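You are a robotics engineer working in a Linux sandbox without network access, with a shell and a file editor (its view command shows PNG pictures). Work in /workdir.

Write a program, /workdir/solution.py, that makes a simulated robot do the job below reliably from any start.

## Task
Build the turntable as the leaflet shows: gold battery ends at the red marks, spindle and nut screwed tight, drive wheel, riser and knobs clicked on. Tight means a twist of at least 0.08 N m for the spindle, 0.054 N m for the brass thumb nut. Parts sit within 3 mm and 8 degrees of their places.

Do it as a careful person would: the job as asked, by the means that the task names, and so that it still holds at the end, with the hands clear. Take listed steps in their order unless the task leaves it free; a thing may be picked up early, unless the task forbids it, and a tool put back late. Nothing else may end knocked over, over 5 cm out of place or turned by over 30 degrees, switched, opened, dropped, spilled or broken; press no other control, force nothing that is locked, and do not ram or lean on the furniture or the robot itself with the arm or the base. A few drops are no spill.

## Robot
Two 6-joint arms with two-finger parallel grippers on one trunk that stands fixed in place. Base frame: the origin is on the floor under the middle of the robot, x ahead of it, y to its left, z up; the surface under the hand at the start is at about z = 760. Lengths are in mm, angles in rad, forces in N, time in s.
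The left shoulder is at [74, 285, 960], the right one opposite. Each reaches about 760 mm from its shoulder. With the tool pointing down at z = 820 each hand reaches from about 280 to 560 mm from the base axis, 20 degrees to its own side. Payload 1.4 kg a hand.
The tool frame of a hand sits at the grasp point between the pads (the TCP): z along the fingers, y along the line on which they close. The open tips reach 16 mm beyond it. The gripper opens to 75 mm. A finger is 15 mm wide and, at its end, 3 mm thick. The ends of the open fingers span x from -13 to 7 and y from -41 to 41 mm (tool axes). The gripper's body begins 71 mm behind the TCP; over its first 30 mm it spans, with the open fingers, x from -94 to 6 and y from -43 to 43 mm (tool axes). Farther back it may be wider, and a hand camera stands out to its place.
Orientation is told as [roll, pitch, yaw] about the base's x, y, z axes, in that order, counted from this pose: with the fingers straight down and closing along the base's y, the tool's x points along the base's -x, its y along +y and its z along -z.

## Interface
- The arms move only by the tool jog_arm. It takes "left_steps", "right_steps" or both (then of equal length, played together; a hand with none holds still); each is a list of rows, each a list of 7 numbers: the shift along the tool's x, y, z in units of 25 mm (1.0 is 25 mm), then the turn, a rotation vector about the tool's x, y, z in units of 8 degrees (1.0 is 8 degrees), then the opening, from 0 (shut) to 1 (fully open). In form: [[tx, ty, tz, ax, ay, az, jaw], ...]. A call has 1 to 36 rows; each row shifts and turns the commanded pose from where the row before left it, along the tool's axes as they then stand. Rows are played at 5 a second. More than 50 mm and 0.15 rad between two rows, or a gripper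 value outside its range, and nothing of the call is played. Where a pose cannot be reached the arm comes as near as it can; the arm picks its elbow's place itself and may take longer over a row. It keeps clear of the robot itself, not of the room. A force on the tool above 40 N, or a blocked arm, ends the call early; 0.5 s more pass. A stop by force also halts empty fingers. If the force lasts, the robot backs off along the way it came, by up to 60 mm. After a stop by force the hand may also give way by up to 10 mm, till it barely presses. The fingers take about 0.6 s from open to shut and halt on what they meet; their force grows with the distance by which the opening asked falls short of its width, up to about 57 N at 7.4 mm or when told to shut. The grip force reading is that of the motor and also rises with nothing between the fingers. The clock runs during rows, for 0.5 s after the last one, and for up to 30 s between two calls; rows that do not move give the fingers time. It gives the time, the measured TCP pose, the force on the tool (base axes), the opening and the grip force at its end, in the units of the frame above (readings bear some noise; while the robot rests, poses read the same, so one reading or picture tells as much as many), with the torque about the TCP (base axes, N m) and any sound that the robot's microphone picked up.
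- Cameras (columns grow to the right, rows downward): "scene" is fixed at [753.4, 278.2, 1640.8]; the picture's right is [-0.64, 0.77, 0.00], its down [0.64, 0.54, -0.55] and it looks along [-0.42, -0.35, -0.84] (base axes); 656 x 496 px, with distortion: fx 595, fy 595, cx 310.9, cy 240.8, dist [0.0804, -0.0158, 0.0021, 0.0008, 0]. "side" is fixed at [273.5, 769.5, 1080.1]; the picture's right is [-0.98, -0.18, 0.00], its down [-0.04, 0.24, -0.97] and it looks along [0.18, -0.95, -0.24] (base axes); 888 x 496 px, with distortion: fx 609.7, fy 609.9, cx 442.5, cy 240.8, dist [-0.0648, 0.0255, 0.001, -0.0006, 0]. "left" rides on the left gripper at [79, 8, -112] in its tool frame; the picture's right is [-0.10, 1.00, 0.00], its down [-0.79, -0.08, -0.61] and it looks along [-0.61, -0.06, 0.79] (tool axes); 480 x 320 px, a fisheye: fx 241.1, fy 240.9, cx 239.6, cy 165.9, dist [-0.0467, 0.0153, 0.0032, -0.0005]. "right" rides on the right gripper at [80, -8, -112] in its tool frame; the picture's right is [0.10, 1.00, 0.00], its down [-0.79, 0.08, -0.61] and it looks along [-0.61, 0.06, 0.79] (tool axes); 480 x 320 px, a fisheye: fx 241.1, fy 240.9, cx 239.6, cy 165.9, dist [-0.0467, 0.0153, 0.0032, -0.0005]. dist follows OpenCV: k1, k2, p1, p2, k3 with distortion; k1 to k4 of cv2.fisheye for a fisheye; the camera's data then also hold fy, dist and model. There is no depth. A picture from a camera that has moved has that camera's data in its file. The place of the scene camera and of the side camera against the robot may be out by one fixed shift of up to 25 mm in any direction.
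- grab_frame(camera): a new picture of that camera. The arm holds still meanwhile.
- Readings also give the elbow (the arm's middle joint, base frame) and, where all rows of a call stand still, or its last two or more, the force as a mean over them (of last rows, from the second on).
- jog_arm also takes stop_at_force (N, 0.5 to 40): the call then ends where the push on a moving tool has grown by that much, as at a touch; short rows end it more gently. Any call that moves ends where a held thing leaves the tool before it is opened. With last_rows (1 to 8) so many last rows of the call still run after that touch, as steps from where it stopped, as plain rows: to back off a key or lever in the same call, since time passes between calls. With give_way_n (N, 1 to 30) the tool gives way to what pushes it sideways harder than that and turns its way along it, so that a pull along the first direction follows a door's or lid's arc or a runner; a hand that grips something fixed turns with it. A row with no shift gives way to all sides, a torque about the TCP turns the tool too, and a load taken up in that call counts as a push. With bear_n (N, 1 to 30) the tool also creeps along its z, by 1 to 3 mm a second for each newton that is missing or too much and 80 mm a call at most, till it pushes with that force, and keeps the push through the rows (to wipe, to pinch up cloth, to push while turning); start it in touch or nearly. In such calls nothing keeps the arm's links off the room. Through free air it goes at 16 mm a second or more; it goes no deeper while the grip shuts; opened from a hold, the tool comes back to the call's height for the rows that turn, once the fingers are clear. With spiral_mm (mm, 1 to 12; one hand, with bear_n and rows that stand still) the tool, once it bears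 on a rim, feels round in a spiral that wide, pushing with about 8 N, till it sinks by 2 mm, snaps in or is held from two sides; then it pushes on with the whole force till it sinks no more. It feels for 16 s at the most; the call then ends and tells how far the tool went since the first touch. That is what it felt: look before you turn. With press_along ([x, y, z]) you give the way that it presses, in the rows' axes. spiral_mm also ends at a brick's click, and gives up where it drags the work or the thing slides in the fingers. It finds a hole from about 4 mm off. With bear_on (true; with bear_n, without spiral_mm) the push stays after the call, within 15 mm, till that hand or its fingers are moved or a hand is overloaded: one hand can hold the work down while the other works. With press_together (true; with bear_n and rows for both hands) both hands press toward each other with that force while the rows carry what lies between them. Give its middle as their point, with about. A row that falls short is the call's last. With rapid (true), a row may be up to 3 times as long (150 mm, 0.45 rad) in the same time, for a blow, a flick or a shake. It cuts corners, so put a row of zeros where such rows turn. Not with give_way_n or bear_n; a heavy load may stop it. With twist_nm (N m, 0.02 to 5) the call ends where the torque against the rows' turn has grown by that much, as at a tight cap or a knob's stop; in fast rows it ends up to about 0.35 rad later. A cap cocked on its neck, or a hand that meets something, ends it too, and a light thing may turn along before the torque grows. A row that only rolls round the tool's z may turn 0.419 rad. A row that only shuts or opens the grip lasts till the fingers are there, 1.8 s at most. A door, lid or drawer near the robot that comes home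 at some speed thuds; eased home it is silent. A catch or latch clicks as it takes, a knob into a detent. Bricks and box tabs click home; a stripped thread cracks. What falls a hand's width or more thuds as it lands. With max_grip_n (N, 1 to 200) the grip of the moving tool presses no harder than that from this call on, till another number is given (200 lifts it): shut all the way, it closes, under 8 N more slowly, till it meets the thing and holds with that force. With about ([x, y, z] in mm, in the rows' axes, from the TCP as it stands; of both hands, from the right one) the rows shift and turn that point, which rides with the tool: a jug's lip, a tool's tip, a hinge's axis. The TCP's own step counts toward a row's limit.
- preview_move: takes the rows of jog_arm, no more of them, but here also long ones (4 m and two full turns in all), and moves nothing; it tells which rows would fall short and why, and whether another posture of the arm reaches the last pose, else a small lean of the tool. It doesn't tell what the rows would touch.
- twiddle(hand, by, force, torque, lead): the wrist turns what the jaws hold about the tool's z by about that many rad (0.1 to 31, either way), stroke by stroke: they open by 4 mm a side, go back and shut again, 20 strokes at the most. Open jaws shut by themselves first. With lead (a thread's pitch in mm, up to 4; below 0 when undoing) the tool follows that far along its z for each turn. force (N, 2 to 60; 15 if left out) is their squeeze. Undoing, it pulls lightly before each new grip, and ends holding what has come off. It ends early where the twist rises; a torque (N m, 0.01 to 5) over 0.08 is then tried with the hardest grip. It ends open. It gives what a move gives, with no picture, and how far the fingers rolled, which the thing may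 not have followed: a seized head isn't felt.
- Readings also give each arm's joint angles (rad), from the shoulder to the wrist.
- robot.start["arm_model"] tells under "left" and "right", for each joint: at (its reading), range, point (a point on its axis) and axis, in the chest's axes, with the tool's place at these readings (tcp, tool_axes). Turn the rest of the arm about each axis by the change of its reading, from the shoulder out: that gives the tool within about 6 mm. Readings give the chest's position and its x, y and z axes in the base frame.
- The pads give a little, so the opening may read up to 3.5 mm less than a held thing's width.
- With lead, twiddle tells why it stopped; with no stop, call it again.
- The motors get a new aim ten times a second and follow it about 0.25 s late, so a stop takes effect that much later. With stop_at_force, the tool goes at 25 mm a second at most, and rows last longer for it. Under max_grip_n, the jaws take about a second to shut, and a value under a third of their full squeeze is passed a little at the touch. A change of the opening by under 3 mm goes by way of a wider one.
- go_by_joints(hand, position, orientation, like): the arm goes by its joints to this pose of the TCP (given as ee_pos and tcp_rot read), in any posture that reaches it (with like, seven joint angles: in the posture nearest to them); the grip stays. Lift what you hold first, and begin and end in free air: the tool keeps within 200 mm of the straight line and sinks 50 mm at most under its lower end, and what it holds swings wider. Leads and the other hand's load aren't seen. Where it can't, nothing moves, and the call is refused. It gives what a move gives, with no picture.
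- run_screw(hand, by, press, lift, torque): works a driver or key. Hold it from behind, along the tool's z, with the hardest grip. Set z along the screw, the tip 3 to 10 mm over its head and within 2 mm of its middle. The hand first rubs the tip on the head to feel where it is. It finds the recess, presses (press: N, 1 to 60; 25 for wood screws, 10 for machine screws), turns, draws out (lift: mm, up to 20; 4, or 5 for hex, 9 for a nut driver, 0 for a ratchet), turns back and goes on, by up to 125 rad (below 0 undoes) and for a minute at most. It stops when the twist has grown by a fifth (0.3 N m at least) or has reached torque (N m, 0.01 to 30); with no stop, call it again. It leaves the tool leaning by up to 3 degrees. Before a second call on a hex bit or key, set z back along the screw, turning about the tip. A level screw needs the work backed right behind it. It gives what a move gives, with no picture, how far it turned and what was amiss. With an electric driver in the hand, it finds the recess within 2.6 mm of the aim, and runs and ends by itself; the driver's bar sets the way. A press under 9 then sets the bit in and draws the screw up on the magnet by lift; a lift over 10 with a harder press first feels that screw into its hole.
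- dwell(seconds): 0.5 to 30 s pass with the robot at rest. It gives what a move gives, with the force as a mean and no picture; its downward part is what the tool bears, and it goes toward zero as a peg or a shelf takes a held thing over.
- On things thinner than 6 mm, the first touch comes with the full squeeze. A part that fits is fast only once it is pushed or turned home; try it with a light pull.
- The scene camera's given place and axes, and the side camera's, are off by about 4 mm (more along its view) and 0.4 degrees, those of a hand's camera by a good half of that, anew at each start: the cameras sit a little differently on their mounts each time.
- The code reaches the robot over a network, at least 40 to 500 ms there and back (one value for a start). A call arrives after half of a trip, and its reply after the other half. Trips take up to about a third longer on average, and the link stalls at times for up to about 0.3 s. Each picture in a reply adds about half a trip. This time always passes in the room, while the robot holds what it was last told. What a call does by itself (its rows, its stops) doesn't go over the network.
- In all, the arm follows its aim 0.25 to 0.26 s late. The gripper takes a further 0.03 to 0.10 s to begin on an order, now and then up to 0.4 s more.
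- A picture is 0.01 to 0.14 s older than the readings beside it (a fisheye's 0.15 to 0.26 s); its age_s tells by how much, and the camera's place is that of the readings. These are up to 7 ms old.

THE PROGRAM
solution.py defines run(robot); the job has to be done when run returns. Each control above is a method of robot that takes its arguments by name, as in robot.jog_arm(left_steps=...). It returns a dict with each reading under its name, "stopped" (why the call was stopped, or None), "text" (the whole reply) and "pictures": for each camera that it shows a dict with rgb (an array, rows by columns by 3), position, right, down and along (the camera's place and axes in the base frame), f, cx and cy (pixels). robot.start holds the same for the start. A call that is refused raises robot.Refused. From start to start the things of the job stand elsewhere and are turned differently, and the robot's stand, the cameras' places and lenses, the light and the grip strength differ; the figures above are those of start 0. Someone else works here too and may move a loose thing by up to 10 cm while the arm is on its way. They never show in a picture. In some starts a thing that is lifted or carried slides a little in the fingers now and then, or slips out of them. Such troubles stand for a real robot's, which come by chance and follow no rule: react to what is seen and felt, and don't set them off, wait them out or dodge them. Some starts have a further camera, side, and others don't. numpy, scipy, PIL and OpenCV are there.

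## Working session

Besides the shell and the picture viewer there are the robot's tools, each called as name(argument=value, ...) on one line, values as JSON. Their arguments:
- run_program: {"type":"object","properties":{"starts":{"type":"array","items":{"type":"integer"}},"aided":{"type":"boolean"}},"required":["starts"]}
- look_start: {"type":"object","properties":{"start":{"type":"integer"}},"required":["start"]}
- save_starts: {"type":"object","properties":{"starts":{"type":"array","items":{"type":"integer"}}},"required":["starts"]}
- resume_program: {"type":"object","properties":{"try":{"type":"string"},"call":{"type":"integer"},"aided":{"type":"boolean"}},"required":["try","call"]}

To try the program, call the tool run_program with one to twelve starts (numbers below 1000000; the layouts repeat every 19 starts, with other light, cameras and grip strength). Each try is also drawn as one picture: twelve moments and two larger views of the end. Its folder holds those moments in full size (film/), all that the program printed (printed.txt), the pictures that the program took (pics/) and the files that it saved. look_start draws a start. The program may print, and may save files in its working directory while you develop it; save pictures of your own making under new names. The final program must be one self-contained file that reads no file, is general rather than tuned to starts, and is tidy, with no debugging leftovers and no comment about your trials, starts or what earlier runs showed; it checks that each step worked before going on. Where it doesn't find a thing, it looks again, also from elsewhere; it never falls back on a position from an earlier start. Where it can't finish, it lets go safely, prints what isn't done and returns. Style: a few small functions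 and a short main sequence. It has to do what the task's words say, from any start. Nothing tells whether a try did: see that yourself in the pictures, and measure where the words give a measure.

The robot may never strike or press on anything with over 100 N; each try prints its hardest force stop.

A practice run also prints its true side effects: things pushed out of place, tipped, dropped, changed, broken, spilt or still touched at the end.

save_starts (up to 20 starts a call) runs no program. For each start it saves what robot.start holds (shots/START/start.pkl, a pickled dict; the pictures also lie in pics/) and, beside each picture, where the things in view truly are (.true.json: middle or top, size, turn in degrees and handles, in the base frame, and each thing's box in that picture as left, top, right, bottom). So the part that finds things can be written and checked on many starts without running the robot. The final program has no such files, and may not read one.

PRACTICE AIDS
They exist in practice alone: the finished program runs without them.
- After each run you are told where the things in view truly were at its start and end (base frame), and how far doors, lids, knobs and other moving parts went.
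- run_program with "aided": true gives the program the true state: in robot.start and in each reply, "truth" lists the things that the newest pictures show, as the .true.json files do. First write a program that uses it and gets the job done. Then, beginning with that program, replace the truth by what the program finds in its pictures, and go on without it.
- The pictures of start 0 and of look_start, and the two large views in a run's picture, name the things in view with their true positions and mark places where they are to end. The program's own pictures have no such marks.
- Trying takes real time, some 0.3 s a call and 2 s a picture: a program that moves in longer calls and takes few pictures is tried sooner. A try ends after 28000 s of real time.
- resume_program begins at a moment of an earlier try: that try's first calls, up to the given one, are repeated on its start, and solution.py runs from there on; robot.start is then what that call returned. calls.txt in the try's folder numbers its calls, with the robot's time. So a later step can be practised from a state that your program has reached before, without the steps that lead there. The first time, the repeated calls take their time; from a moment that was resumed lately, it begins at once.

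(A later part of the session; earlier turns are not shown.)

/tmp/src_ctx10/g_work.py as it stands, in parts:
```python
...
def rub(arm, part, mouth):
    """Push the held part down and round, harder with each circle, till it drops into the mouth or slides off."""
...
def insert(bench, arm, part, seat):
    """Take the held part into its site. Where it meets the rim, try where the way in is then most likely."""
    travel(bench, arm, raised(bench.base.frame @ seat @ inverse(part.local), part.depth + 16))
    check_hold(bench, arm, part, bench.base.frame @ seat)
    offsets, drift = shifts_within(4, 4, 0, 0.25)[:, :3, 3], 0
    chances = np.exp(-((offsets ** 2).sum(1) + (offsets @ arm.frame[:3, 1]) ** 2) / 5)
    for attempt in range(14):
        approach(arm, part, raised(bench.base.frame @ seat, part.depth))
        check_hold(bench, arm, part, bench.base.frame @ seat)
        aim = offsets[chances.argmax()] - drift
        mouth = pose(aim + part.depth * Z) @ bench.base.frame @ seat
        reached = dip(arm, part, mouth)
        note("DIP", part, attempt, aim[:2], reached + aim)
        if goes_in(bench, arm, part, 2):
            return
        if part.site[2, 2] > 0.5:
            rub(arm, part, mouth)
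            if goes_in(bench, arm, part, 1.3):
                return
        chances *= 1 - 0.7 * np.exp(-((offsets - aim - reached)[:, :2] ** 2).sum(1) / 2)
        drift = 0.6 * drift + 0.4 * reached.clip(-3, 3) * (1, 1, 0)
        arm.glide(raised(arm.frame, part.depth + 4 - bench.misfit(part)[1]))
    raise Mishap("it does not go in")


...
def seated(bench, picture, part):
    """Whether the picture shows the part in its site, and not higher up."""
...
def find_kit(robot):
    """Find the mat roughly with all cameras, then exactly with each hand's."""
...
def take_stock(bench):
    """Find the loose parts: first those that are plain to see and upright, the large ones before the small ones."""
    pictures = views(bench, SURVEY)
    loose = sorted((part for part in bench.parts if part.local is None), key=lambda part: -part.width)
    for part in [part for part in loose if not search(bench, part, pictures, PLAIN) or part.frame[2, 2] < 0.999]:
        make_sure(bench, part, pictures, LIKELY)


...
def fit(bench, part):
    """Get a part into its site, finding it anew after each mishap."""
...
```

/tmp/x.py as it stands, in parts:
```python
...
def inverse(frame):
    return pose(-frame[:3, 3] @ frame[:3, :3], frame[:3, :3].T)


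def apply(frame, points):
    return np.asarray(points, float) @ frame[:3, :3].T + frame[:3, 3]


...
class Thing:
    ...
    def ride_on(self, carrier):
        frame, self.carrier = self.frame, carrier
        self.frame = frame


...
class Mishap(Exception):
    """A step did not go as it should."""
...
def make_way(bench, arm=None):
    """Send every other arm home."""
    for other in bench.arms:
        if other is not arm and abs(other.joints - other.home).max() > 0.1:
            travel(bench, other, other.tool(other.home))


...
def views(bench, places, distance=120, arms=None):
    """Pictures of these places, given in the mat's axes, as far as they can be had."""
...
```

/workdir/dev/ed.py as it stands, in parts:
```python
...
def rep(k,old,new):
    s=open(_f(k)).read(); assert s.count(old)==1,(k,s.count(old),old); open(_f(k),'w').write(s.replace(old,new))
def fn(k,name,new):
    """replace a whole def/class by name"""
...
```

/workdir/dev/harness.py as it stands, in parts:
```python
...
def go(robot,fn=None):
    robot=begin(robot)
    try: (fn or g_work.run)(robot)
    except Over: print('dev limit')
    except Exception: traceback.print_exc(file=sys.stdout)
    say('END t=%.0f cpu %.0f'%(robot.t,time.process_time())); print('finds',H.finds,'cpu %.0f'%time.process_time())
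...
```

```bash
cd /workdir; for d in runs/028_start1?? runs/029_*; do echo $d; grep -h "seated" $d/notes.txt | grep -i "board\|spindle" | cut -c1-110; done; cat dev/sol_dev.py; cat dev/harness.py
```

```text
runs/028_start117
#250   seated board 1.12 [0.,-0.2,0.]
#397   seated spindle 0.88 [-0.2,0.3,-0.3]
#424   seated board 0.63 [-0.2,0.2,2.9]
#424   seated board 0.59 [-0.2,-0.1,-2.4]
#424   seated spindle 0.48 [0.1,-0.1,4.2]
#424   seated spindle 0.80 [0.2,0.1,0.8]
runs/028_start119
#316   seated board 1.26 [0.,-0.2,-0.1]
#585   seated spindle 0.79 [-0.1,0.3,-0.3]
#624   seated board 0.49 [0.1,0.1,0.6]
#624   seated spindle 0.59 [0.2,0.2,2.2]
runs/028_start121
#239   seated board 1.10 [-0.,0.2,-0.4]
#450   seated spindle 0.98 [0.2,0.4,0.1]
#477   seated board 0.98 [-0.5,0.1,1.8]
#477   seated spindle 0.75 [0.3,-0.3,1.5]
runs/028_start130
#296   seated board 1.09 [0.1,-0.2,-0.9]
#473   seated spindle 0.80 [0.1,0.2,-0.4]
#502   seated board 0.40 [-0.1,-0.1,0.5]
#502   seated board 0.97 [0.,-0.1,-1.3]
#502   seated spindle 0.84 [0.2,0.,5.]
#502   seated spindle 0.81 [0.,0.2,-0.1]
runs/029_start133
#269   seated board 1.16 [-0.,0.2,0.1]
#461   seated spindle 0.86 [-0.4,-0.2,0.6]
#494   seated board 0.36 [-0.,-0.,0.3]
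#494   seated board 0.66 [0.4,-0.,1.7]
#494   seated spindle 0.75 [0.2,-0.,4.5]
#494   seated spindle 0.85 [0.,0.,0.8]
runs/029_start134
#318   seated board 1.14 [-0.,0.1,-0.9]
#549   seated spindle 0.87 [-0.2,0.2,0.]
#578   seated board 0.81 [-0.4,-0.,4.]
#578   seated board 0.79 [-0.,0.1,-2.]
#578   seated spindle 0.91 [-0.1,0.,-0.7]
runs/029_start141
#256   seated board 1.07 [-0.,-0.,-0.5]
#448   seated spindle 0.84 [-0.1,0.1,0.3]
#488   seated board 0.50 [-0.1,-0.1,0.1]
#488   seated spindle 0.81 [0.4,0.1,1.6]
runs/029_start142
#232   seated board 1.18 [0.,0.1,0.3]
#410   seated spindle 0.88 [-0.5,-0.3,0.9]
#446   seated board 0.65 [-0.,0.2,0.7]
#446   seated spindle 0.68 [0.2,0.1,5.]
#446   seated spindle 0.80 [0.1,-0.1,0.3]
runs/029_start143
#213   seated board 1.14 [0.2,-0.2,-0.4]
#362   seated spindle 0.91 [-0.1,0.3,0.2]
#393   seated board 0.54 [-0.6,-0.2,5.4]
#393   seated board 0.67 [0.,0.,0.4]
#393   seated spindle 0.57 [0.3,0.2,1.3]
runs/029_start144
#312   seated board 0.98 [-0.1,-0.3,-1.1]
#488   seated spindle 0.70 [-0.2,0.6,-0.2]
#521   seated board 0.94 [-0.4,0.1,1.4]
#521   seated spindle 0.55 [0.3,-0.2,1.3]
runs/029_start148
#219   seated board 1.17 [0.,-0.,0.2]
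#419   seated spindle 0.91 [0.3,0.4,0.1]
#453   seated board 0.79 [-0.,-0.,-0.6]
#453   seated spindle 0.78 [0.1,0.,0.4]
runs/029_start151
#460   seated board 1.28 [0.1,-0.2,-0.1]
#670   seated spindle 0.78 [0.2,-0.1,0.3]
#710   seated board 0.61 [0.,0.1,0.]
#710   seated spindle 0.70 [0.4,0.3,2.5]
import sys; sys.path.insert(0,'/workdir/dev')
from harness import *
def run(robot): go(robot)
"""dev only: logging hooks, state snapshots"""
import os
for k in('OMP_NUM_THREADS','OPENBLAS_NUM_THREADS'): os.environ[k]='1'
from dv import *
import logwrap,traceback
import g_work,f_plan,e_bench,d_arm
from g_work import *
cv2.setNumThreads(1)
class Over(BaseException): pass
class H: limit=2600; finds=0; maxfinds=7; robot=None; bench=None; out=None; states=None
def say(*a):
    t=' '.join(x.name if isinstance(x,Thing) else '%.2f'%x if isinstance(x,(float,np.floating)) else np.array2string(x,precision=1,suppress_small=True,separator=',').replace(' ','') if isinstance(x,np.ndarray) else str(x) for x in a)
    print('#%d'%getattr(H.robot,'n',0),t,file=H.out,flush=True)
g_work.note=e_bench.note=f_plan.note=d_arm.note=say
ARM=('error','doubt','aim','seen_at','opening','mount','told_mount','mount_twists','joints','gap')
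def dump(B):
    car=[None,B.mat,B.base,*B.arms]
    return dict(arms=[{k:getattr(a,k) for k in ARM} for a in B.arms],
      things=[(t.local,car.index(t.carrier),getattr(t,'attitude',None)) for t in(B.mat,B.base,B.room,*B.parts)])
def restore(B,S):
    car=[None,B.mat,B.base,*B.arms]
    for a,d in zip(B.arms,S['arms']): a.__dict__.update(pickle.loads(pickle.dumps(d)))
    for t,(l,c,at) in zip((B.mat,B.base,B.room,*B.parts),S['things']): t.local,t.carrier,t.attitude=l,car[c],at
def snap(tag,part=None):
    if H.states: pickle.dump((H.robot.n,tag,part and H.bench.parts.index(part),dump(H.bench)),H.states); H.states.flush()
def states(run):
    out=[]
    with open(rundir(run)+'/states.pkl','rb') as f:
        while True:
            try: out.append(pickle.load(f))
            except EOFError: return out
def rundir(run): return run if os.path.isdir(run) else glob.glob('/workdir/runs/*'+run)[0]
def deg(t): return t*[1,1,1,57.3,57.3,57.3]
class Log(logwrap.Log):
    def __getattr__(s,name):
        fn=getattr(s._r,name)
        def call(**k):
            if s.__dict__.get('t',0)>H.limit or H.finds>H.maxfinds: raise Over
            s.n+=1
            try: r=fn(**k)
            except Exception as e: pickle.dump(('refused',k,{}),s.f); say('  REFUSED',name,str(e)[:150]); raise
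            s.t=r.get('t',getattr(s,'t',0)) if 't' in r else s.__dict__.get('t',0)
            slim=dict(r)
            if 'pictures' in r: slim['pictures']={c:{**p,'rgb':cv2.imencode('.png',np.asarray(p['rgb']))[1]} for c,p in r['pictures'].items()}
            pickle.dump((name,k,slim),s.f); s.f.flush()
            if r.get('truth'): s.truth=r['truth']
            ex={a:b for a,b in r.items() if a not in logwrap.STD}
            if ex: say('  !',*(('%s: %s'%x).replace('; the commanded pose is now the measured one','').replace(', approached as far as the arm can','') for x in ex.items()))
            return r
        return call
def unpack(r): return {**r,'pictures':{c:{**p,'rgb':cv2.imdecode(p['rgb'],1)} for c,p in r['pictures'].items()}}
def hook(owner,name,after=None,before=None):
    fn=getattr(owner,name)
    def w(*a,**k):
        x=before(*a) if before else None
        try: r=fn(*a,**k)
        except Mishap as m:
            if not hasattr(m,'said'): m.said=1; say('  MISHAP in',name,m)
            raise
        if after: after(x,r,*a)
        return r
    setattr(owner,name,w)
    for m in(g_work,f_plan,e_bench,sys.modules[__name__]):
        if getattr(m,name,None) is fn: setattr(m,name,w)
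def _init(x,r,B,*a): H.bench=B
hook(Bench,'__init__',_init)
def _al(x,r,e,*a): H.edges=e
hook(Edges,'align',_al)
def _base(B): F=inverse(B.mat.frame)@B.base.frame; return np.r_[F[:2,3]-(16.6,0),np.degrees(turn_of(F)[2])]
hook(Bench,'look',lambda x,r,B,a:say('  look',a.side[0],H.edges.share(),len(H.edges.owner),deg(twist_between(x[1],a.frame)),'base',_base(B)),lambda B,a:(snap('look'+a.side[0]),a.frame))
def _conf(x,r,*a): H.conf.append(r)
H.conf=[]
hook(e_bench,'confirm',_conf)
def _pre(tag):
    def f(B,p,t,*a): snap(tag,t); H.conf=[]; return t.frame
    return f
hook(e_bench,'spot',lambda x,r,B,p,t,re:say('  spot' if r else '  NOSPOT',t,*[c[0] for c in H.conf],len(H.edges.owner),deg(twist_between(x,t.frame))[[0,1,5]]),_pre('spot'))
hook(e_bench,'spot_in_hand',lambda x,r,B,p,t:say('  inhand' if np.allclose(x,t.frame,atol=1e-3) else '  SLID',*[c[0] for c in H.conf],len(H.edges.owner),deg(twist_between(x,H.conf[-1][1])),t.carrier.gap),_pre('inhand'))
H.fits=[]
hook(e_bench,'best_fit',lambda x,r,*a:H.fits.append(r))
def _srch(x,r,B,t,P,*_):
    m=sorted([c[0] for c in H.fits])[::-1]; c=[c[0] for c in H.fits if r and np.allclose(c[1],t.frame,atol=1e-3)]+[-1]
    say('SEARCH',t,len(P),*((c[0],B.place(t),'tilt %.0f'%np.degrees(np.arccos(t.frame[2,2].clip(-1,1))),'ENTERED'*int(B.entered(t))) if r else ('NONE',*m[:1])),'cpu %.1f'%(time.process_time()-x))
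hook(e_bench,'search',_srch,lambda B,t,P,*_:(snap('search',t),H.conf.clear(),H.fits.clear(),time.process_time())[3])
hook(g_work,'looks_bare',lambda x,r,*a:r or say('  NOT BARE'))
hook(Arm,'settle',lambda x,r,a,f,p,*_:say('  settle',H.robot.n-x,apply(a.frame,p)-apply(f,p)),lambda *a:H.robot.n)
hook(Arm,'shut',lambda x,r,a,f:say('  shut',a.gap,a.reply[a.side+'_finger_force'],deg(twist_between(x,a.frame))),lambda a,f:a.frame)
hook(Arm,'press',lambda x,r,a,f:say('  press',f,deg(twist_between(x,a.frame))),lambda a,f:a.frame)
hook(f_plan,'plan_leg',lambda x,r,B,p:say('PLAN',p,B.parts.index(p),r[0].side,ang(p.frame@r[1]),r[2],ang(r[2].frame@r[3]@r[1]),'t=%.0f'%H.robot.t),lambda B,p:snap('plan',p))
def _find(B,t): H.finds+=1; snap('find',t); say('FIND',t,'t=%.0f'%H.robot.t)
hook(g_work,'find',None,_find)
for n in('carry','fit','assemble','let_go','grasp','insert','screw','push_home','set_down','peer','find_kit'): hook(g_work,n)
def go(robot,fn=None):
    robot=begin(robot)
    try: (fn or g_work.run)(robot)
    except Over: print('dev limit')
    except Exception: traceback.print_exc(file=sys.stdout)
    say('END t=%.0f cpu %.0f'%(robot.t,time.process_time())); print('finds',H.finds,'cpu %.0f'%time.process_time())
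def mk(robot,M=np.eye(4)): return Bench([Arm(robot,s) for s in('left','right')],M)
def begin(robot):
    H.robot=Log(robot); H.robot.t=0; H.out=open('notes.txt','w'); H.states=open('states.pkl','wb'); return H.robot
def track(run,nd=12):
    """per call: (n, name, side, aim, joints, reply, kwargs)"""
    L=load(rundir(run)); out=[]
    class R: start=L[0][2]
    A={s:Arm(R,s) for s in('left','right')}; cmd={s:forward(a.joints) for s,a in A.items()}
    for n,(name,k,r) in enumerate(L):
        if name=='go_by_joints':
            s=k['hand']; cmd[s]=pose(k['position']-A[s].shoulder,Rotation.from_euler('xyz',k['orientation']).as_matrix())@DOWN; A[s].note(r); q=A[s].joints
        elif name=='jog_arm':
            s='left' if 'left_steps' in k else 'right'
            for row in np.round(k[s+"_steps"],nd): cmd[s]=cmd[s]@pose(np.array(row[:3])*25,np.radians(row[3:6])*8)
            A[s].note(r); q=A[s].joints
        elif name=='grab_frame' and k['camera'] in A:
            s=k['camera']; q=backward(pose(-A[s].shoulder)@Picture(unpack(r)['pictures'][s]).told@inverse(A[s].told_mount))
        else: out.append((n,name,None,None,None,r,k)); continue
        out.append((n,name,s,backward(cmd[s]),q,r,k))
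    return out
def show(run,a,b):
    T=track(run)
    for i in range(a,b+1):
        n,name,s,aim,q,r,k=T[i]
        if s: print(n,name[:4],'%.2f'%r.get('t',0),'aim-q',np.degrees(aim-q),'dq',np.degrees(q-T[i-1][4]),np.round(r.get(s+'_mean force',r.get(s+'_wrist_force',0)),1),r.get(s+'_wrist_torque',''))
class Replay:
    def __init__(s,run):
        s.L=load(rundir(run)); s.S=states(run); s.start=s.L[0][2]; s.n=0; H.robot=s; H.out=sys.stdout; s.B=mk(s)
    def grab_frame(s,camera): return unpack(s.L[s.n][2])
    def at(s,n):
        """redo the look of call n; returns arm, picture"""
        st=[x for x in s.S if x[0]==n-1 and x[1].startswith('look')][-1]; restore(s.B,st[3]); s.n=n; a=s.B.arms[st[1][-1]=='r']
        try: return a,s.B.look(a)
        except Mishap: restore(s.B,st[3]); return a,a.picture()[0]
    def after(s,n): return [(x[1],s.B.parts[x[2]]) for x in s.S if x[0]==n and x[1] in('spot','inhand')]
def tag(im,t): im=np.ascontiguousarray(im); cv2.putText(im,str(t),(4,16),0,.55,(255,255,0),1); return im
def rectify(p,F,u,v,ur,vr,o=(0,0,0),sc=12,gain=1.6):
    """view of the plane o+a*u+b*v of frame F with a 5 mm grid"""
    a,b=np.meshgrid(np.arange(*ur,1/sc),np.arange(vr[1],vr[0],-1/sc))
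    im=(p.sample(p.pixels(apply(F,np.add(o,a[...,None]*u+b[...,None]*v))),p.rgb)*gain).clip(0,255).astype(np.uint8)
    for x in range(-100,100,5):
        for y in range(-100,100,5): cv2.circle(im,(round((x-ur[0])*sc),round((vr[1]-y)*sc)),2 if x==0 or y==0 else 1,(255,0,0) if x==0 or y==0 else (255,255,255),-1)
    return im

def first(run):
    with open(rundir(run)+'/log.pkl','rb') as f: return pickle.load(f)[2]
def resume(robot,run,n):
    """bench as it was after call n of an earlier run"""
    robot=begin(robot); now=robot.start; robot.start=first(run); robot.n=n; B=mk(robot)
    restore(B,[x for x in states(run) if x[0]==n][-1][3]); H.M=truemat(shot(int(run.split('start')[1])%19)[1])
    for a in B.arms:
        if a.side+'_joint angles' in now: a.reply=now
    robot.f=open('log.pkl','wb'); pickle.dump(('start',{},robot.start),robot.f)
    for i in range(n): pickle.dump(('skip',{},{}),robot.f)
    return robot,B
def album(run):
    """bench with all looks of a run redone"""
    R=Replay(run); H.out=open(os.devnull,'w'); P=[R.at(x[0]+1)[1] for x in R.S if x[1].startswith('look')]; H.out=sys.stdout
    return R.B,P,shot(int(run.split('start')[1])%19)[1]
def resurvey(run,quiet=True):
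    """redo the looks of a survey run with the present code"""
    R=Replay(run); B=R.B; S=[x for x in R.S if x[1].startswith('look')]; M=S[0][3]['things'][0][0]; B.__init__(mk(R).arms,M); P=[]; info=[]
    if quiet: H.out=open(os.devnull,'w')
    for n,k,_,st in S:
        i=k[-1]=='r'; a=B.arms[i]; R.n=n+1
        for key in('aim','joints','gap','opening'): setattr(a,key,st['arms'][i][key])
        t=time.time()
        try: P.append(B.look(a)); e=Edges(P[-1],B.things()); e.align({P[-1]:0*SLIDING},(2,)); info.append('%s%.0f/%.0f'%(k[-1],100*e.share(B.mat,60),100*e.share(B.base,60))+'*'*(time.time()-t>.8)+('(%.1f)'%abs(_base(B)).max() if abs(_base(B)).max()>1 else ''))
        except Mishap: info.append('FAIL')
    H.out=sys.stdout
    return B,P,shot(int(run.split('start')[1])%19)[1],info
class Cases:
    def __init__(s,f='/tmp/cases.pkl'):
        s.C=pickle.load(open(f,'rb')); s.start=first(s.C[0][0]); s.B=mk(s); H.out=open(os.devnull,'w'); H.robot=s
    def get(s,c):
        restore(s.B,c[2]); p=Picture(list(unpack(c[3])['pictures'].values())[0]); p.frame=c[4]; p.blind=np.unpackbits(c[5]).reshape(320,480); return p,s.B.parts[c[6]]
def sv(s):
    """survey pictures of a run, placed by the present code (cached in /tmp/sw*.pkl)"""
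    run=s if 'start' in str(s) else '016_start%s'%s; f='/tmp/sw_%s.pkl'%run
    if not os.path.exists(f):
        import lb; last=[x[0] for x in states(run) if x[1]=='search'][:1]+[99]; O,B=lb.redo(run,last[0]+1,True); O=[o for o in O if 'fail' not in o]
        O=[O[i] for i in(0,1,2,3,5,7,8,9,10,12,13)] if run.startswith('016') else O[2:]; L=load(rundir(run))
        pickle.dump((dump(B),[(L[o['n']][2],o['p'].frame,o['p'].blind) for o in O]),open(f,'wb'))
    st,D=pickle.load(open(f,'rb'))
    class R: start=first(run)
    B=mk(R); restore(B,st); B.obstacles(); Q=[]
    for r,F,bl in D: Q.append(Picture(list(unpack(r)['pictures'].values())[0])); Q[-1].frame,Q[-1].blind=F,bl
    H.out=open(os.devnull,'w')
    return B,Q,shot(int(run.split('start')[1])%19)[1]
def mosaic(B,P):
    y,x=np.meshgrid(np.arange(-480,481),np.arange(-215,151)); pts=apply(B.mat.frame,np.stack([x,y,0*x+14],-1))
    W=np.array([sight(B,p,pts.reshape(-1,3)).reshape(x.shape) for p in P]); I=np.array([p.sample(p.pixels(pts)) for p in P])
    return (np.take_along_axis(I,W.argmax(0)[None,...,None],0)[0]*(W.max(0)>.02)[...,None]).clip(0,255).astype(np.uint8)
def startno(): return int(os.getcwd().split('start')[-1].split('_')[0])
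def with_drops(robot,drops,parts=range(17)):
    """the job, with these parts let fall once on their way"""
    rng=np.random.default_rng(startno()); drops=list(drops); H.drop=None; jog=robot.__getattr__('jog_arm')
    def pre(B,a,F):
        for p in B.loads(a):
            if B.parts.index(p) in drops: drops.remove(B.parts.index(p)); H.drop=p
    hook(f_plan,'travel',None,pre)
    def jog_arm(**k):
        if not H.drop: return jog(**k)
        key=[x for x in k if 'steps' in x][0]; rows=k[key]; i=int(rng.integers(0,len(rows))); rows=(rows+[[0]*7]*3)[:i+3]
        rows[i:]=[r[:6]+[(H.drop.width+4)/75] for r in rows[i:]]; p,H.drop=H.drop,None
        jog(**{key:rows},max_grip_n=200); r=dict(jog(**{key:[[0]*7]})); r['stopped']='dev drop'
        say('DROP',p,i,len(k[key]),np.array(r[key.split('_')[0]+'_ee_pos'])); return r
    robot.jog_arm=jog_arm
    B=find_kit(robot); take_stock(B); H.maxfinds=5
    for i in parts:
        H.finds=0
        try: fit(B,B.parts[i])
        except (Mishap,Over) as m:
            say('GAVE UP',B.parts[i],m); print('gave up',i); H.finds=0; p=B.parts[i]; p.carrier=None
            if i in(9,11): break
    make_way(B)
def true_part(B,part,T):
    """(middle in bench axes, tilt, yaw) of a part from the aid"""
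    M=B.mat.frame@inverse(truemat(shot(startno()%19)[1])); others=[apply(p.frame,p.middle) for p in B.parts if p is not part and p.name==part.name and p.local is not None]
    C=[(apply(M,t['centre']),t['tilt'],t['yaw']) for t in T if NAMES.get(t['name'])==part.name]
    C=[c for c in C if all(np.linalg.norm(c[0]-o)>6 for o in others)]
    return C[0] if C else None
def fit_truth(B,part,t,P):
    c,tilt,_=t; V=best_views(B,P,c); F=[pose(c)@spin(Z,a)@spin(Y,tilt)@spin(Z,b)@pose(-part.middle) for a in range(0,360,10) for b in (range(0,360,15) if part.name=='board' else [0])]
    S=[sum(Edges(v,[Thing('',part.solids,f)],B.screens(part)).scores(shifts_within(1,1,0,1),1).max() for v in V[:2]) for f in F]
    return max((confirm(B,part,F[i],V,doubt(.5,2)) for i in np.argsort(S)[-4:]),key=lambda x:x[0])
def base_drops(robot,drops,parts=range(11),helped=True):
    """parts are let fall over the base; with helped they are found by the aid"""
    rng=np.random.default_rng(startno()); drops=list(drops); ins=g_work.insert; tf=open('truth.pkl','wb')
    def things(): T=robot.truth; return T['things'] if isinstance(T,dict) else T
    def insert(B,a,p,seat):
        if B.parts.index(p) not in drops: return ins(B,a,p,seat)
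        drops.remove(B.parts.index(p))
        for _ in range(50):
            r,an=85*rng.random()**.5,rng.random()*6.283; s=seat.copy(); s[:2,3]=r*np.cos(an),r*np.sin(an); T=over(B,raised(B.base.frame@s@inverse(p.local),rng.uniform(10,35)+20*(p.name=='spindle')))
            if effort(a,T)<15: break
        travel(B,a,T); a.open(a.gap+8); a.play([a.joints]*4); say('DROP',p,s[:2,3]); H.finds=0; raise Mishap('dev drop')
    def find(B,p):
        H.finds+=1; last=B.place(p)*(1,1,0)+20*Z; n0=robot.n; P=[]; t=None
        for pl in [last,last,*(last+AROUND[::2])]:
            P+=views(B,[pl]); t=true_part(B,p,things()) or t
        if t is None: robot.grab_frame(camera='scene'); t=true_part(B,p,things())
        expect(t,'not in truth'); P+=views(B,[apply(inverse(B.mat.frame),t[0])]*2,75); t=true_part(B,p,things()) or t
        snap('case',p); m,F=fit_truth(B,p,t,P); p.carrier,p.frame=None,F
        pickle.dump((n0,robot.n,B.parts.index(p),t,F),tf); tf.flush(); say('CASE',p,apply(inverse(B.base.frame),t[0]),'tilt',t[1],m)
    def told(x,r,B,p): t=true_part(B,p,things()); t and say('TRUTH',p,apply(p.frame,p.middle)-t[0],'tilt',t[1]); pickle.dump((x,robot.n,B.parts.index(p),t,p.frame),tf); tf.flush()
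    g_work.insert=insert
    if helped: g_work.find=find
    else: hook(g_work,'find',told,lambda *a:robot.n)
    B=find_kit(robot); take_stock(B); H.maxfinds=4
    for i in parts:
        H.finds=0
        try: fit(B,B.parts[i])
        except (Mishap,Over) as m:
            say('GAVE UP',B.parts[i],m); print('gave up',i); H.finds=0; p=B.parts[i]; p.carrier=None
            if i in(9,11) or robot.t>H.limit: break
    make_way(B)
```

```bash
cd /workdir; cat src/f_plan.py; cat dev/build.py
```

```text
from e_bench import *


# ---------------------------------------------------------------- planning

HOVER, MARGIN, EASY = 28, 12, 9


def effort(arm, tools, lift=0):
    """How awkward the arm finds these tool poses and the same ones lifted; infinite where it cannot take them."""
    tilt = np.degrees(np.arccos(-tools[..., 2, 2].clip(-1, 1)))
    cost, down = np.full(tilt.shape, np.inf, np.float32), tilt < 62
    cost[down] = 1 + (tilt[down] / 25) ** 2 + 0.8 * arm.strain(tools[down]) + 0.2 * arm.strain(raised(tools[down], lift))
    return cost


def crowding(tool, gap, obstacles):
    """The cost of the hand's nearness to other things; infinite where it would meet them."""
    fingers = clearance(make_hand(gap), tool, obstacles, 5)
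    body = clearance(make_hand(gap, True), tool, obstacles, 18) - 5
    return 2 / (fingers + 0.2) + 8 / body - 1 if min(fingers, body) > 0 else np.inf


def own_room(arm, tool, gap):
    """How near the hand comes to the robot's stand where the arm itself takes that to be, up to 15 mm."""
    return min(clearance(make_hand(gap, body), forward(arm.solve(tool)), [arm.stand], 15) for body in (False, True))


def hindrance(bench, arm, tool, gap, obstacles):
    """The cost of crowding, and more where the arm shies away from the robot's stand or that hides the fingers' work."""
    eye = (raised(tool, HOVER) @ arm.mount)[:3, 3]
    hidden = np.isfinite(trace([bench.stand], eye, unit(tool[None, :3, 3] - eye))[0][0])
    return crowding(tool, gap, obstacles) + (15 - own_room(arm, tool, gap)) ** 2 / 12 + 6 * hidden


def roomiest_grip(bench, arm, part, hold):
    """The cost, the hold and the opening for a grip on the part where it is: in a tight spot, higher up or less open."""
    width, obstacles, best = part.width_in(hold), bench.obstacles(part), (np.inf, hold, OPEN)
    for cost, rise, margin in ((0, 0, MARGIN), (3, 0, MARGIN // 2), (5, 2.5, MARGIN), (8, 2.5, MARGIN // 2)):
        tool = raised(part.frame @ hold, rise)
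        if cost < best[0] and np.isfinite(crowding(tool, width, obstacles)):
            cost += hindrance(bench, arm, tool, width + margin, obstacles)
            best = min(best, (cost, inverse(part.frame) @ tool, width + margin), key=lambda grip: grip[0])
    return best


def cheapest_route(bench, part, stops):
    """The cheapest way to take a part from the first stop to the second, set down at others between where that helps.

    Gives the cost, and for the first leg the arm, the stop where it ends and the holds at both of its ends."""
    checked, obstacles, grips = set(), bench.obstacles(part), len(part.holds)
    lifts = [HOVER, HOVER + part.depth] + [HOVER] * len(stops)
    costs = np.array([np.vstack([effort(arm, stop @ part.holds, lift) for arm in bench.arms]) for stop, lift in zip(stops, lifts)])
    makeshift = np.arange(2 * grips) % grips >= part.proper_grips
    costs[:, makeshift] += 3
    costs[1, makeshift] = np.inf
    if part.joint == "screw":
        costs[1] += 60 / (costs[1] < EASY).sum(1, keepdims=True).clip(1)
    graph = np.zeros((len(stops) + 2 * grips,) * 2)
    while True:
        graph[:len(stops), len(stops):] = costs.min(2)
        total, after = dijkstra(graph, False, 1, True)
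        if np.isinf(total[0]):
            return np.inf, None, None, None, None
        stop, visits = 0, []
        while stop != 1:
            grip, ends = after[stop] - len(stops), (stop, after[after[stop]])
            visits += [(end, grip, costs[end, grip].argmin()) for end in ends]
            stop = ends[1]
        holds = [part.holds[grip % grips, turn] for _, grip, turn in visits]
        if checked.issuperset(visits):
            return total[0], bench.arms[visits[0][1] // grips], visits[1][0], *holds[:2]
        for visit, hold in zip(visits, holds):
            stop, arm = visit[0], bench.arms[visit[1] // grips]
            if visit not in checked and stop == 0:
                costs[visit] += roomiest_grip(bench, arm, part, hold)[0]
            elif visit not in checked:
                gap = part.width_in(hold) + (MARGIN // 2 if stop == 1 else MARGIN)
                costs[visit] += hindrance(bench, arm, stops[stop] @ hold, gap, obstacles)
        checked.update(visits)


def free_places(bench, part, near):
    """Points on the mat where there is room to set the part down, the nearest first."""
    places = apply(bench.mat.frame, shifts_within(90, 300, 0, 30)[:, :3, 3] + MAT_TOP * Z)
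    room = Thing("room", [Tube(part.size + 12, 2, 50, GREY)])
    return (place for place in sorted(places, key=lambda place: np.linalg.norm(place - near))
            if clearance(room, pose(place), bench.things(part), 1) > 0)


def plan_leg(bench, part):
    """The arm that takes the part next, its hold on it, the thing that the part goes to and its pose on that."""
    stops = [part.frame, bench.base.frame @ part.site]
    cost, arm, end, hold, last_hold = cheapest_route(bench, part, stops)
    if cost > 20 and part.name != "board" and not bench.entered(part):
        places = list(itertools.islice(free_places(bench, part, bench.base.frame[:3, 3]), 24))
        for attitude in map(part.resting, part.stable_tilts()):
            lying = abs(attitude[2, 2]) < 0.2
            if abs(attitude[2, 2] - part.site[2, 2]) < 0.1 or (lying and part.frame[2, 2] < 0.5):
                stops += [pose(place) @ spin(Z, angle) @ attitude for place in places for angle in range(0, 360, 45 if lying else 360)]
        cost, arm, end, hold, last_hold = cheapest_route(bench, part, stops)
    expect(np.isfinite(cost), "no hand can take it to its place")
    target = bench.base if end == 1 else bench.mat
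    part.frame = part.frame @ hold @ inverse(last_hold)
    return arm, last_hold, target, inverse(target.frame) @ stops[end]


def room_at(bench, arm, tool, obstacles, enough):
    """How near the hand and its load come to anything with the tool at this pose."""
    gap = round(max(arm.gap, arm.opening))
    for thing in (make_hand(gap), make_hand(gap, True), *bench.loads(arm)):
        enough = clearance(thing, tool @ thing.local, obstacles, enough)
    return min(enough, own_room(arm, tool, gap))


def over(bench, tool):
    """The tool's pose raised till the fingertips are above all that stands near them."""
    top = TABLE_TOP + bench.heights(tool[:3, 3] + shifts_within(32, 32, 0, 4)[:, :3, 3]).max()
    return raised(tool, max(HOVER, top + TIP + 10 - tool[2, 3]))


def travel(bench, arm, frame):
    """Take the tool to a pose on the flattest arch that keeps the hand and its load clear."""
    obstacles, joints, ways = bench.obstacles(), arm.solve(frame), []
    count = max(strides(arm.frame, frame, 22), int(abs(joints - arm.joints).max() / 0.12) + 1)
    direct = np.array([arm.tool(each) for each in np.linspace(arm.joints, joints, count + 1)])
    arch = np.minimum(1, 0.4 + np.minimum(np.arange(count + 1), np.arange(count, -1, -1)) / 5)
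    for up, ahead in ((0, 0), (20, 0), (45, 0), (45, -50), (45, 50), (90, 0), (90, 80), (150, 0)):
        path = np.clip(arm.solve(poses(np.outer(arch, (ahead, 0, up)), 0 * direct[:, 0, :3]) @ direct), LOWEST, HIGHEST)
        room = 12
        for each in path[1:-1]:
            room = room_at(bench, arm, arm.tool(each), obstacles, room)
        ways.append((room, [*path, joints] if up else path[1:]))
        if room == 12:
            break
    arm.follow(np.array(max(ways, key=lambda way: way[0])[1]))


def make_way(bench, arm=None):
    """Send every other arm home."""
    for other in bench.arms:
        if other is not arm and abs(other.joints - other.home).max() > 0.1:
            travel(bench, other, other.tool(other.home))


def peer(bench, point, distance, arms):
    """Take a picture of a point with the arm that sees it most easily, from above and from elsewhere than the last ones."""
    aims = np.array([spin(Z, yaw) @ spin(Y, 180 - tilt) for yaw in range(-120, 121, 15) for tilt in range(-30, 41, 10)])
    tools, obstacles, choices = pose(point) @ aims @ pose((-35, 0, -distance)), bench.obstacles(), []
    for arm in arms:
        eyes = (tools @ arm.mount)[:, :3, 3]
        costs = effort(arm, tools) + 20 * (1 - unit(eyes - point)[:, 2]) + abs(arm.solve(tools) - arm.joints).max(1)
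        costs += sum(8 / (1 + ((eyes - seen.frame[:3, 3]) ** 2).sum(1) / 35 ** 2) for seen in bench.album)
        choices += [(cost, arm, tool) for cost, tool in zip(costs, tools) if np.isfinite(cost)]
    for _, arm, tool in sorted(choices, key=lambda choice: choice[0]):
        if hindrance(bench, arm, raised(tool, -8), OPEN, obstacles) < 0.1:
            make_way(bench, arm)
            arm.opening = OPEN
            travel(bench, arm, tool)
            return bench.look(arm)
    raise Mishap("no camera can be taken there")


def views(bench, places, distance=120, arms=None):
    """Pictures of these places, given in the mat's axes, as far as they can be had."""
    pictures = []
    for place in places:
        with contextlib.suppress(Mishap):
            pictures.append(peer(bench, apply(bench.mat.frame, place), distance, arms or bench.arms))
    return pictures
"""concatenate src into one tidy file"""
import glob,re,ast,sys
HEAD='''"""Builds the turntable kit with two arms.

The mat, the base and the parts are modelled as simple solids, whose edges are fitted to the hand cameras'
pictures. That finds the things and corrects the arms' readings. Each part is then taken to its site in the
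leaflet's order, pushed or screwed home and checked; after a mishap it is looked for and fitted anew.
Lengths are in mm, forces in N and poses are 4x4 matrices.
"""
'''
out=HEAD
for f in sorted(glob.glob('/workdir/src/[a-g]_*.py')):
    s=open(f).read()
    s=re.sub(r'^from [a-g]_\w+ import \*\n','',s,flags=re.M)
    s=re.sub(r'\n\ndef note\(\*what\):\n    pass\n','',s)
    s=re.sub(r'^ +note\(.*\)\n','',s,flags=re.M)
    out+=s
out=out.replace('for attempt in range','for _ in range')
tree=ast.parse(out)
names=[n.id for n in ast.walk(tree) if isinstance(n,ast.Name) and isinstance(n.ctx,ast.Load)]+[n.attr for n in ast.walk(tree) if isinstance(n,ast.Attribute) and isinstance(n.ctx,ast.Load)]
for n in ast.walk(tree):
    if isinstance(n,(ast.FunctionDef,ast.ClassDef)) and n.name not in names and n.name not in('run','__init__'): print('unused def',n.name)
    if isinstance(n,ast.Attribute) and isinstance(n.ctx,ast.Store) and n.attr not in names: print('unused attr',n.attr)
    if isinstance(n,ast.FunctionDef):
        loads={m.id for m in ast.walk(n) if isinstance(m,ast.Name) and isinstance(m.ctx,ast.Load)}
        for m in ast.walk(n):
            k=m.id if isinstance(m,ast.Name) and isinstance(m.ctx,ast.Store) else m.arg if isinstance(m,ast.arg) else None
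            if k and k not in loads and k not in('_','self'): print('unused',k,'in',n.name)
for n in tree.body:
    if isinstance(n,ast.Assign):
        for m in ast.walk(n):
            if isinstance(m,ast.Name) and isinstance(m.ctx,ast.Store) and m.id not in names: print('unused const',m.id)
L=out.split('\n'); print(len(L),'lines, longest',max(map(len,L)))
open(sys.argv[1] if len(sys.argv)>1 else '/workdir/solution.py','w').write(out)
```

```bash
cd /workdir; for d in runs/025_start4? runs/028_start1?? runs/029_*; do echo -n "$(basename $d): "; awk '/PLAN/{if(n)printf "%s%d ", p, n; n=0; p=substr($3,1,2) substr($5,1,1)} /DIP/{n++} END{printf "%s%d\n", p, n}' $d/notes.txt; done; grep -v "look " runs/029_start151/notes.txt | awk '/PLAN roller 0/,/PLAN roller 1/' | cut -c1-120 | head -90; cat dev/t97.py
```

```text
025_start40: rol1 ror1 ror3 ror1 bal1 bal1 bor1 mol1 whl1 spl1 bel1 pll1 wal1 nul1 knl1 knr1 ril1
025_start41: rol1 rol1 ror1 ror1 bal1 bal1 bor1 mor1 whl1 spl1 bel1 pll1 wal1 nul1 knl1 knl1 ril1
025_start42: rol1 ror3 ror1 ror1 bal1 bal1 bor1 mol1 whl1 spl1 bel1 pll1 wal1 nul1 knr1 knr1 ril1
025_start44: rol2 ror1 ror3 ror1 bal1 bal1 bor1 mol1 whl1 spr1 bel1 pll1 wal1 nul1 knl1 knr1 ril1
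028_start117: rol1 rol1 ror1 ror1 bal1 bal1 bor1 mor1 whl1 spl1 bel1 pll1 wal1 nul1 knl1 knl1 ril1
028_start119: ror5 ror1 ror1 ror1 bal1 bar1 bor1 mor1 whr2 spr1 bel1 pll1 wal1 nul1 knr1 knr1 ril1
028_start121: rol1 rol1 ror1 ror1 bal1 bal1 bor1 mol1 whl1 spr1 bel1 pll1 wal1 nul1 knl1 knl1 ril1
028_start130: rol6 ror1 ror1 ror1 bal1 bal1 bor1 mol1 whl1 spl1 bel1 pll1 wal1 nul1 knl1 knl1 ril1
029_start133: ror3 ror1 ror1 ror1 bal1 bar1 bor1 mor1 whr1 spr1 bel1 pll1 wal1 nul1 knr1 knr1 ril1
029_start134: rol7 ror1 ror1 ror1 bal1 bar1 bor1 mol1 whl1 spr6 bel1 pll1 wal1 nul1 knr1 knr1 ril1
029_start141: ror1 ror1 ror1 ror1 bal1 bar1 bor1 mor1 whr1 spr1 bel1 pll1 wal1 nul1 knr1 knr1 ril1
029_start142: ror1 ror1 ror1 ror1 bal1 bar1 bor1 mor1 whr1 spr1 bel1 pll1 wal1 nul1 knr1 knr1 ril1
029_start143: rol1 rol1 ror1 ror1 bal1 bal1 bor1 mol1 whl1 spl1 bel1 pll1 wal1 nul1 knl1 knr1 ril1
029_start144: rol1 ror1 ror4 ror1 bal1 bal1 bor1 mol1 whl1 spl1 bel1 pll1 wal1 nul1 knr1 knr1 ril1
029_start148: ror1 ror1 ror1 ror1 bal1 bar1 bor1 mor1 whr1 spr1 bel1 pll1 wal1 nul1 knr1 knr1 ril1
029_start151: rol13 ror7 ror1 ror1 bal1 bar1 bor1 mol1 whr1 spr1 bel1 pll1 wal1 nul1 knl1 knr1 ril1
#46 PLAN roller 0 left (32, -4) base (27, 41) t=119
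#49   spot roller 1.41 1.41 93 [0.4,-0.3,-0.5]
#53   settle 3 [0.3,0.8,-1.1]
#54   shut 20.90 23.10 [-0.5,0.5,-0.7,0.3,0.,0.1]
#55   spot roller 1.28 1.22 43 [3.1,-0.5,0.3]
#58   inhand 1.34 1.34 59 [-0.,-0.,-0.1,0.1,-0.1,0.] 20.90
#59   settle 0 [-0.6,-1.,-0.2]
#60   inhand 1.38 1.32 62 [-0.,-0.,-0.,0.4,-0.5,0.1] 20.90
#60   settle 0 [1.1,-0.4,4.]
#61 DIP roller 0 [0.,0.] [0.4,2.2,-1.4]
#65   settle 2 [0.7,-0.6,-0.7]
#66   inhand 1.38 1.40 62 [-0.,-0.,0.1,0.8,-1.,0.2] 20.90
#66   settle 0 [0.8,-0.6,2.3]
#67 DIP roller 1 [-0.1,-1.1] [-0.6,-2.1,-2.6]
#70   settle 0 [1.5,-0.2,0.3]
#71   inhand 1.32 1.29 63 [-0.,-0.,-0.1,0.4,-0.5,0.1] 20.90
#78   settle 7 [3.2,-1.7,7.1]
#79 DIP roller 2 [0.1,-0.1] [1.6,0.1,-1.9]
#83   settle 2 [-0.3,0.6,0.1]
#84   inhand 1.39 1.37 63 [-0.,-0.,-0.,0.2,-0.2,0.1] 20.90
#91   settle 7 [0.3,-1.2,3.9]
#92 DIP roller 3 [-1.,-0.2] [-3.,-1.6,-2.2]
#102   settle 7 [-2.8,-0.4,-4.]
#103   inhand 1.40 1.38 62 [-0.,-0.,0.,0.8,-0.9,0.2] 20.90
#110   settle 7 [-0.1,-0.4,-0.]
#111 DIP roller 4 [-0.,0.5] [-0.4,-0.3,-1.7]
#116   settle 3 [-0.7,-0.9,0.2]
#117   inhand 1.34 1.31 62 [-0.,-0.,0.1,0.9,-1.1,0.3] 20.90
#124   settle 7 [0.7,-1.2,5.3]
#125 DIP roller 5 [-0.1,1.3] [-0.7,2.1,-1.7]
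#128   settle 1 [-0.3,-0.8,0.4]
#129   inhand 1.30 1.31 65 [-0.,-0.,-0.1,0.9,-1.,0.2] 20.90
#136   settle 7 [2.1,-1.,5.6]
#137 DIP roller 6 [-0.7,0.] [1.,0.7,-2.6]
#144   settle 4 [0.5,0.2,1.2]
#145   inhand 1.42 1.41 63 [-0.,-0.,-0.1,0.6,-0.7,0.2] 20.90
#147   settle 2 [0.6,-0.5,1.8]
#148 DIP roller 7 [-1.9,-0.5] [-1.7,-0.7,-2.1]
#153   settle 2 [1.3,-0.1,0.1]
#154   inhand 1.37 1.37 62 [-0.,-0.,-0.,0.6,-0.7,0.2] 20.90
#156   settle 2 [1.8,-1.5,6.6]
#157 DIP roller 8 [0.2,-1.] [0.2,-0.6,-2.6]
#163   settle 3 [-0.6,1.5,-1.3]
#164   inhand 1.34 1.33 63 [-0.,-0.,0.,0.4,-0.5,0.1] 20.90
#169   settle 5 [1.4,-1.,4.7]
#170 DIP roller 9 [-1.5,0.3] [-1.5,0.7,-1.8]
#172   settle 0 [-0.6,-0.1,-0.5]
#173   inhand 1.36 1.28 61 [-0.,-0.,0.1,0.5,-0.5,0.1] 20.90
#179   settle 6 [0.7,-0.8,3.3]
#180 DIP roller 10 [1.9,1.5] [3.6,1.6,-3.1]
#186   settle 3 [-0.9,0.4,-0.6]
#187   inhand 1.33 1.33 61 [-0.,-0.,0.,0.3,-0.4,0.1] 20.90
#193   settle 6 [1.2,-0.6,5.6]
#194 DIP roller 11 [0.3,-1.7] [-0.3,-1.3,-2.2]
#197   settle 0 [1.,-0.1,0.4]
#198   inhand 1.35 1.39 63 [-0.,-0.,-0.,0.4,-0.5,0.1] 20.90
#204   settle 6 [1.,-1.,4.9]
#205 DIP roller 12 [1.5,1.4] [1.4,-0.,-2.5]
#208   press 4.00 [-0.4,-0.2,-1.4,-0.,0.,0.1]
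#208 PRESSED [1.6,-1.7,0.7]
#211   seated roller 1.40 [-0.1,0.2,-1.]
#211 PLAN roller 1 right (14, -4) base (22, 131) t=289
"""part position (site axes) after each call: run a b part"""
from dc import *
run,a,b,i=sys.argv[1],*map(int,sys.argv[2:5]); R=Replay(run); H.out=open(os.devnull,'w'); T=track(run); B=R.B; p=B.parts[i]
for n in range(a,b+1):
    _,name,s,aim,q,r,k=T[n]
    if name=='grab_frame': continue
    restore(B,[x for x in R.S if x[0]<n][-1][3]); arm=B.arms[s=='right']; arm.note(r,aim); site=B.base.frame@p.site; ax=site[:3,2]; A=np.array([ax,np.cross(Z,ax),Z])
    if p.carrier is arm and name=='jog_arm': print(n,len(k[s+'_steps']),'at',(A@(p.frame-site)[:3,3]).round(1),'aim',(A@(arm.tool(aim)@p.local-site)[:3,3]).round(1),'F',np.round(r[s+'_wrist_force'],0))
```

```bash
cd /workdir/dev; cat ed.py; python - <<'E'
from ed import *
rep('g','''        if part.site[2, 2] > 0.5:
            rub(''','''        if part.name != "battery":
            rub(''')
fn('g','assemble','''def look_over(bench, parts):
    """Look at the base, and again from elsewhere while a part is in doubt; gives those that no picture shows in their sites."""
    place = apply(inverse(bench.mat.frame) @ bench.base.frame, (-30, 0, 50))
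    for distance in (90, 90, 70, 70, 110, 110):
        for picture in views(bench, [place], distance):
            parts = [part for part in parts if not seated(bench, picture, part)]
        if not parts:
            break
        place = bench.place(parts[0])
    return parts


def assemble(bench, parts):
    """Fit these parts in turn, look them over, and fit anew what is not seen in its site."""
    for _ in range(3):
        for part in parts:
            if part.carrier is not bench.base:
                fit(bench, part)
        amiss = look_over(bench, parts)
        if not amiss:
            return
        for part in amiss:
            part.ride_on(None)
    raise Mishap(f"the {amiss[0].name}: it does not stay in its site")
''')
E
diff /tmp/src_ctx10/g_work.py ../src/g_work.py
cat > /workdir/solution.py <<'E'
import sys; sys.path.insert(0,'/workdir/dev')
from harness import *
def some(robot):
    B=find_kit(robot); take_stock(B); assemble(B,B.parts[:3]); make_way(B)
def run(robot): go(robot,some)
E
```

```text
"""tiny edit helpers"""
import glob
def _f(k): return glob.glob('/workdir/src/%s_*.py'%k)[0] if len(k)==1 else '/workdir/'+k
def rep(k,old,new):
    s=open(_f(k)).read(); assert s.count(old)==1,(k,s.count(old),old); open(_f(k),'w').write(s.replace(old,new))
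def fn(k,name,new):
    """replace a whole def/class by name"""
    import ast
    s=open(_f(k)).read(); N=[n for n in ast.walk(ast.parse(s)) if isinstance(n,(ast.FunctionDef,ast.ClassDef)) and n.name==name]; assert len(N)==1,(name,len(N))
    L=s.split('\n'); n=N[0]; a=min([n.lineno]+[d.lineno for d in n.decorator_list])-1; b=n.end_lineno
    if not new.strip():
        while b<len(L) and not L[b].strip(): b+=1
    L[a:b]=new.strip('\n').split('\n') if new.strip() else []; open(_f(k),'w').write('\n'.join(L))
109c109
<         if part.site[2, 2] > 0.5:
---
>         if part.name != "battery":
340a341,352
> def look_over(bench, parts):
>     """Look at the base, and again from elsewhere while a part is in doubt; gives those that no picture shows in their sites."""
>     place = apply(inverse(bench.mat.frame) @ bench.base.frame, (-30, 0, 50))
>     for distance in (90, 90, 70, 70, 110, 110):
>         for picture in views(bench, [place], distance):
>             parts = [part for part in parts if not seated(bench, picture, part)]
>         if not parts:
>             break
>         place = bench.place(parts[0])
>     return parts
> 
> 
342c354
<     """Fit these parts in turn, look them over from two sides, and fit anew what is not seen in its site."""
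---
>     """Fit these parts in turn, look them over, and fit anew what is not seen in its site."""
347,348c359
<         pictures = views(bench, [apply(inverse(bench.mat.frame) @ bench.base.frame, (-30, 0, 50))] * 2, 90)
<         amiss = [part for part in parts if pictures and not any(seated(bench, picture, part) for picture in pictures)]
---
>         amiss = look_over(bench, parts)
353c364
<     raise Mishap(f"the {amiss[0].name} does not stay in its site")
---
>     raise Mishap(f"the {amiss[0].name}: it does not stay in its site")
```

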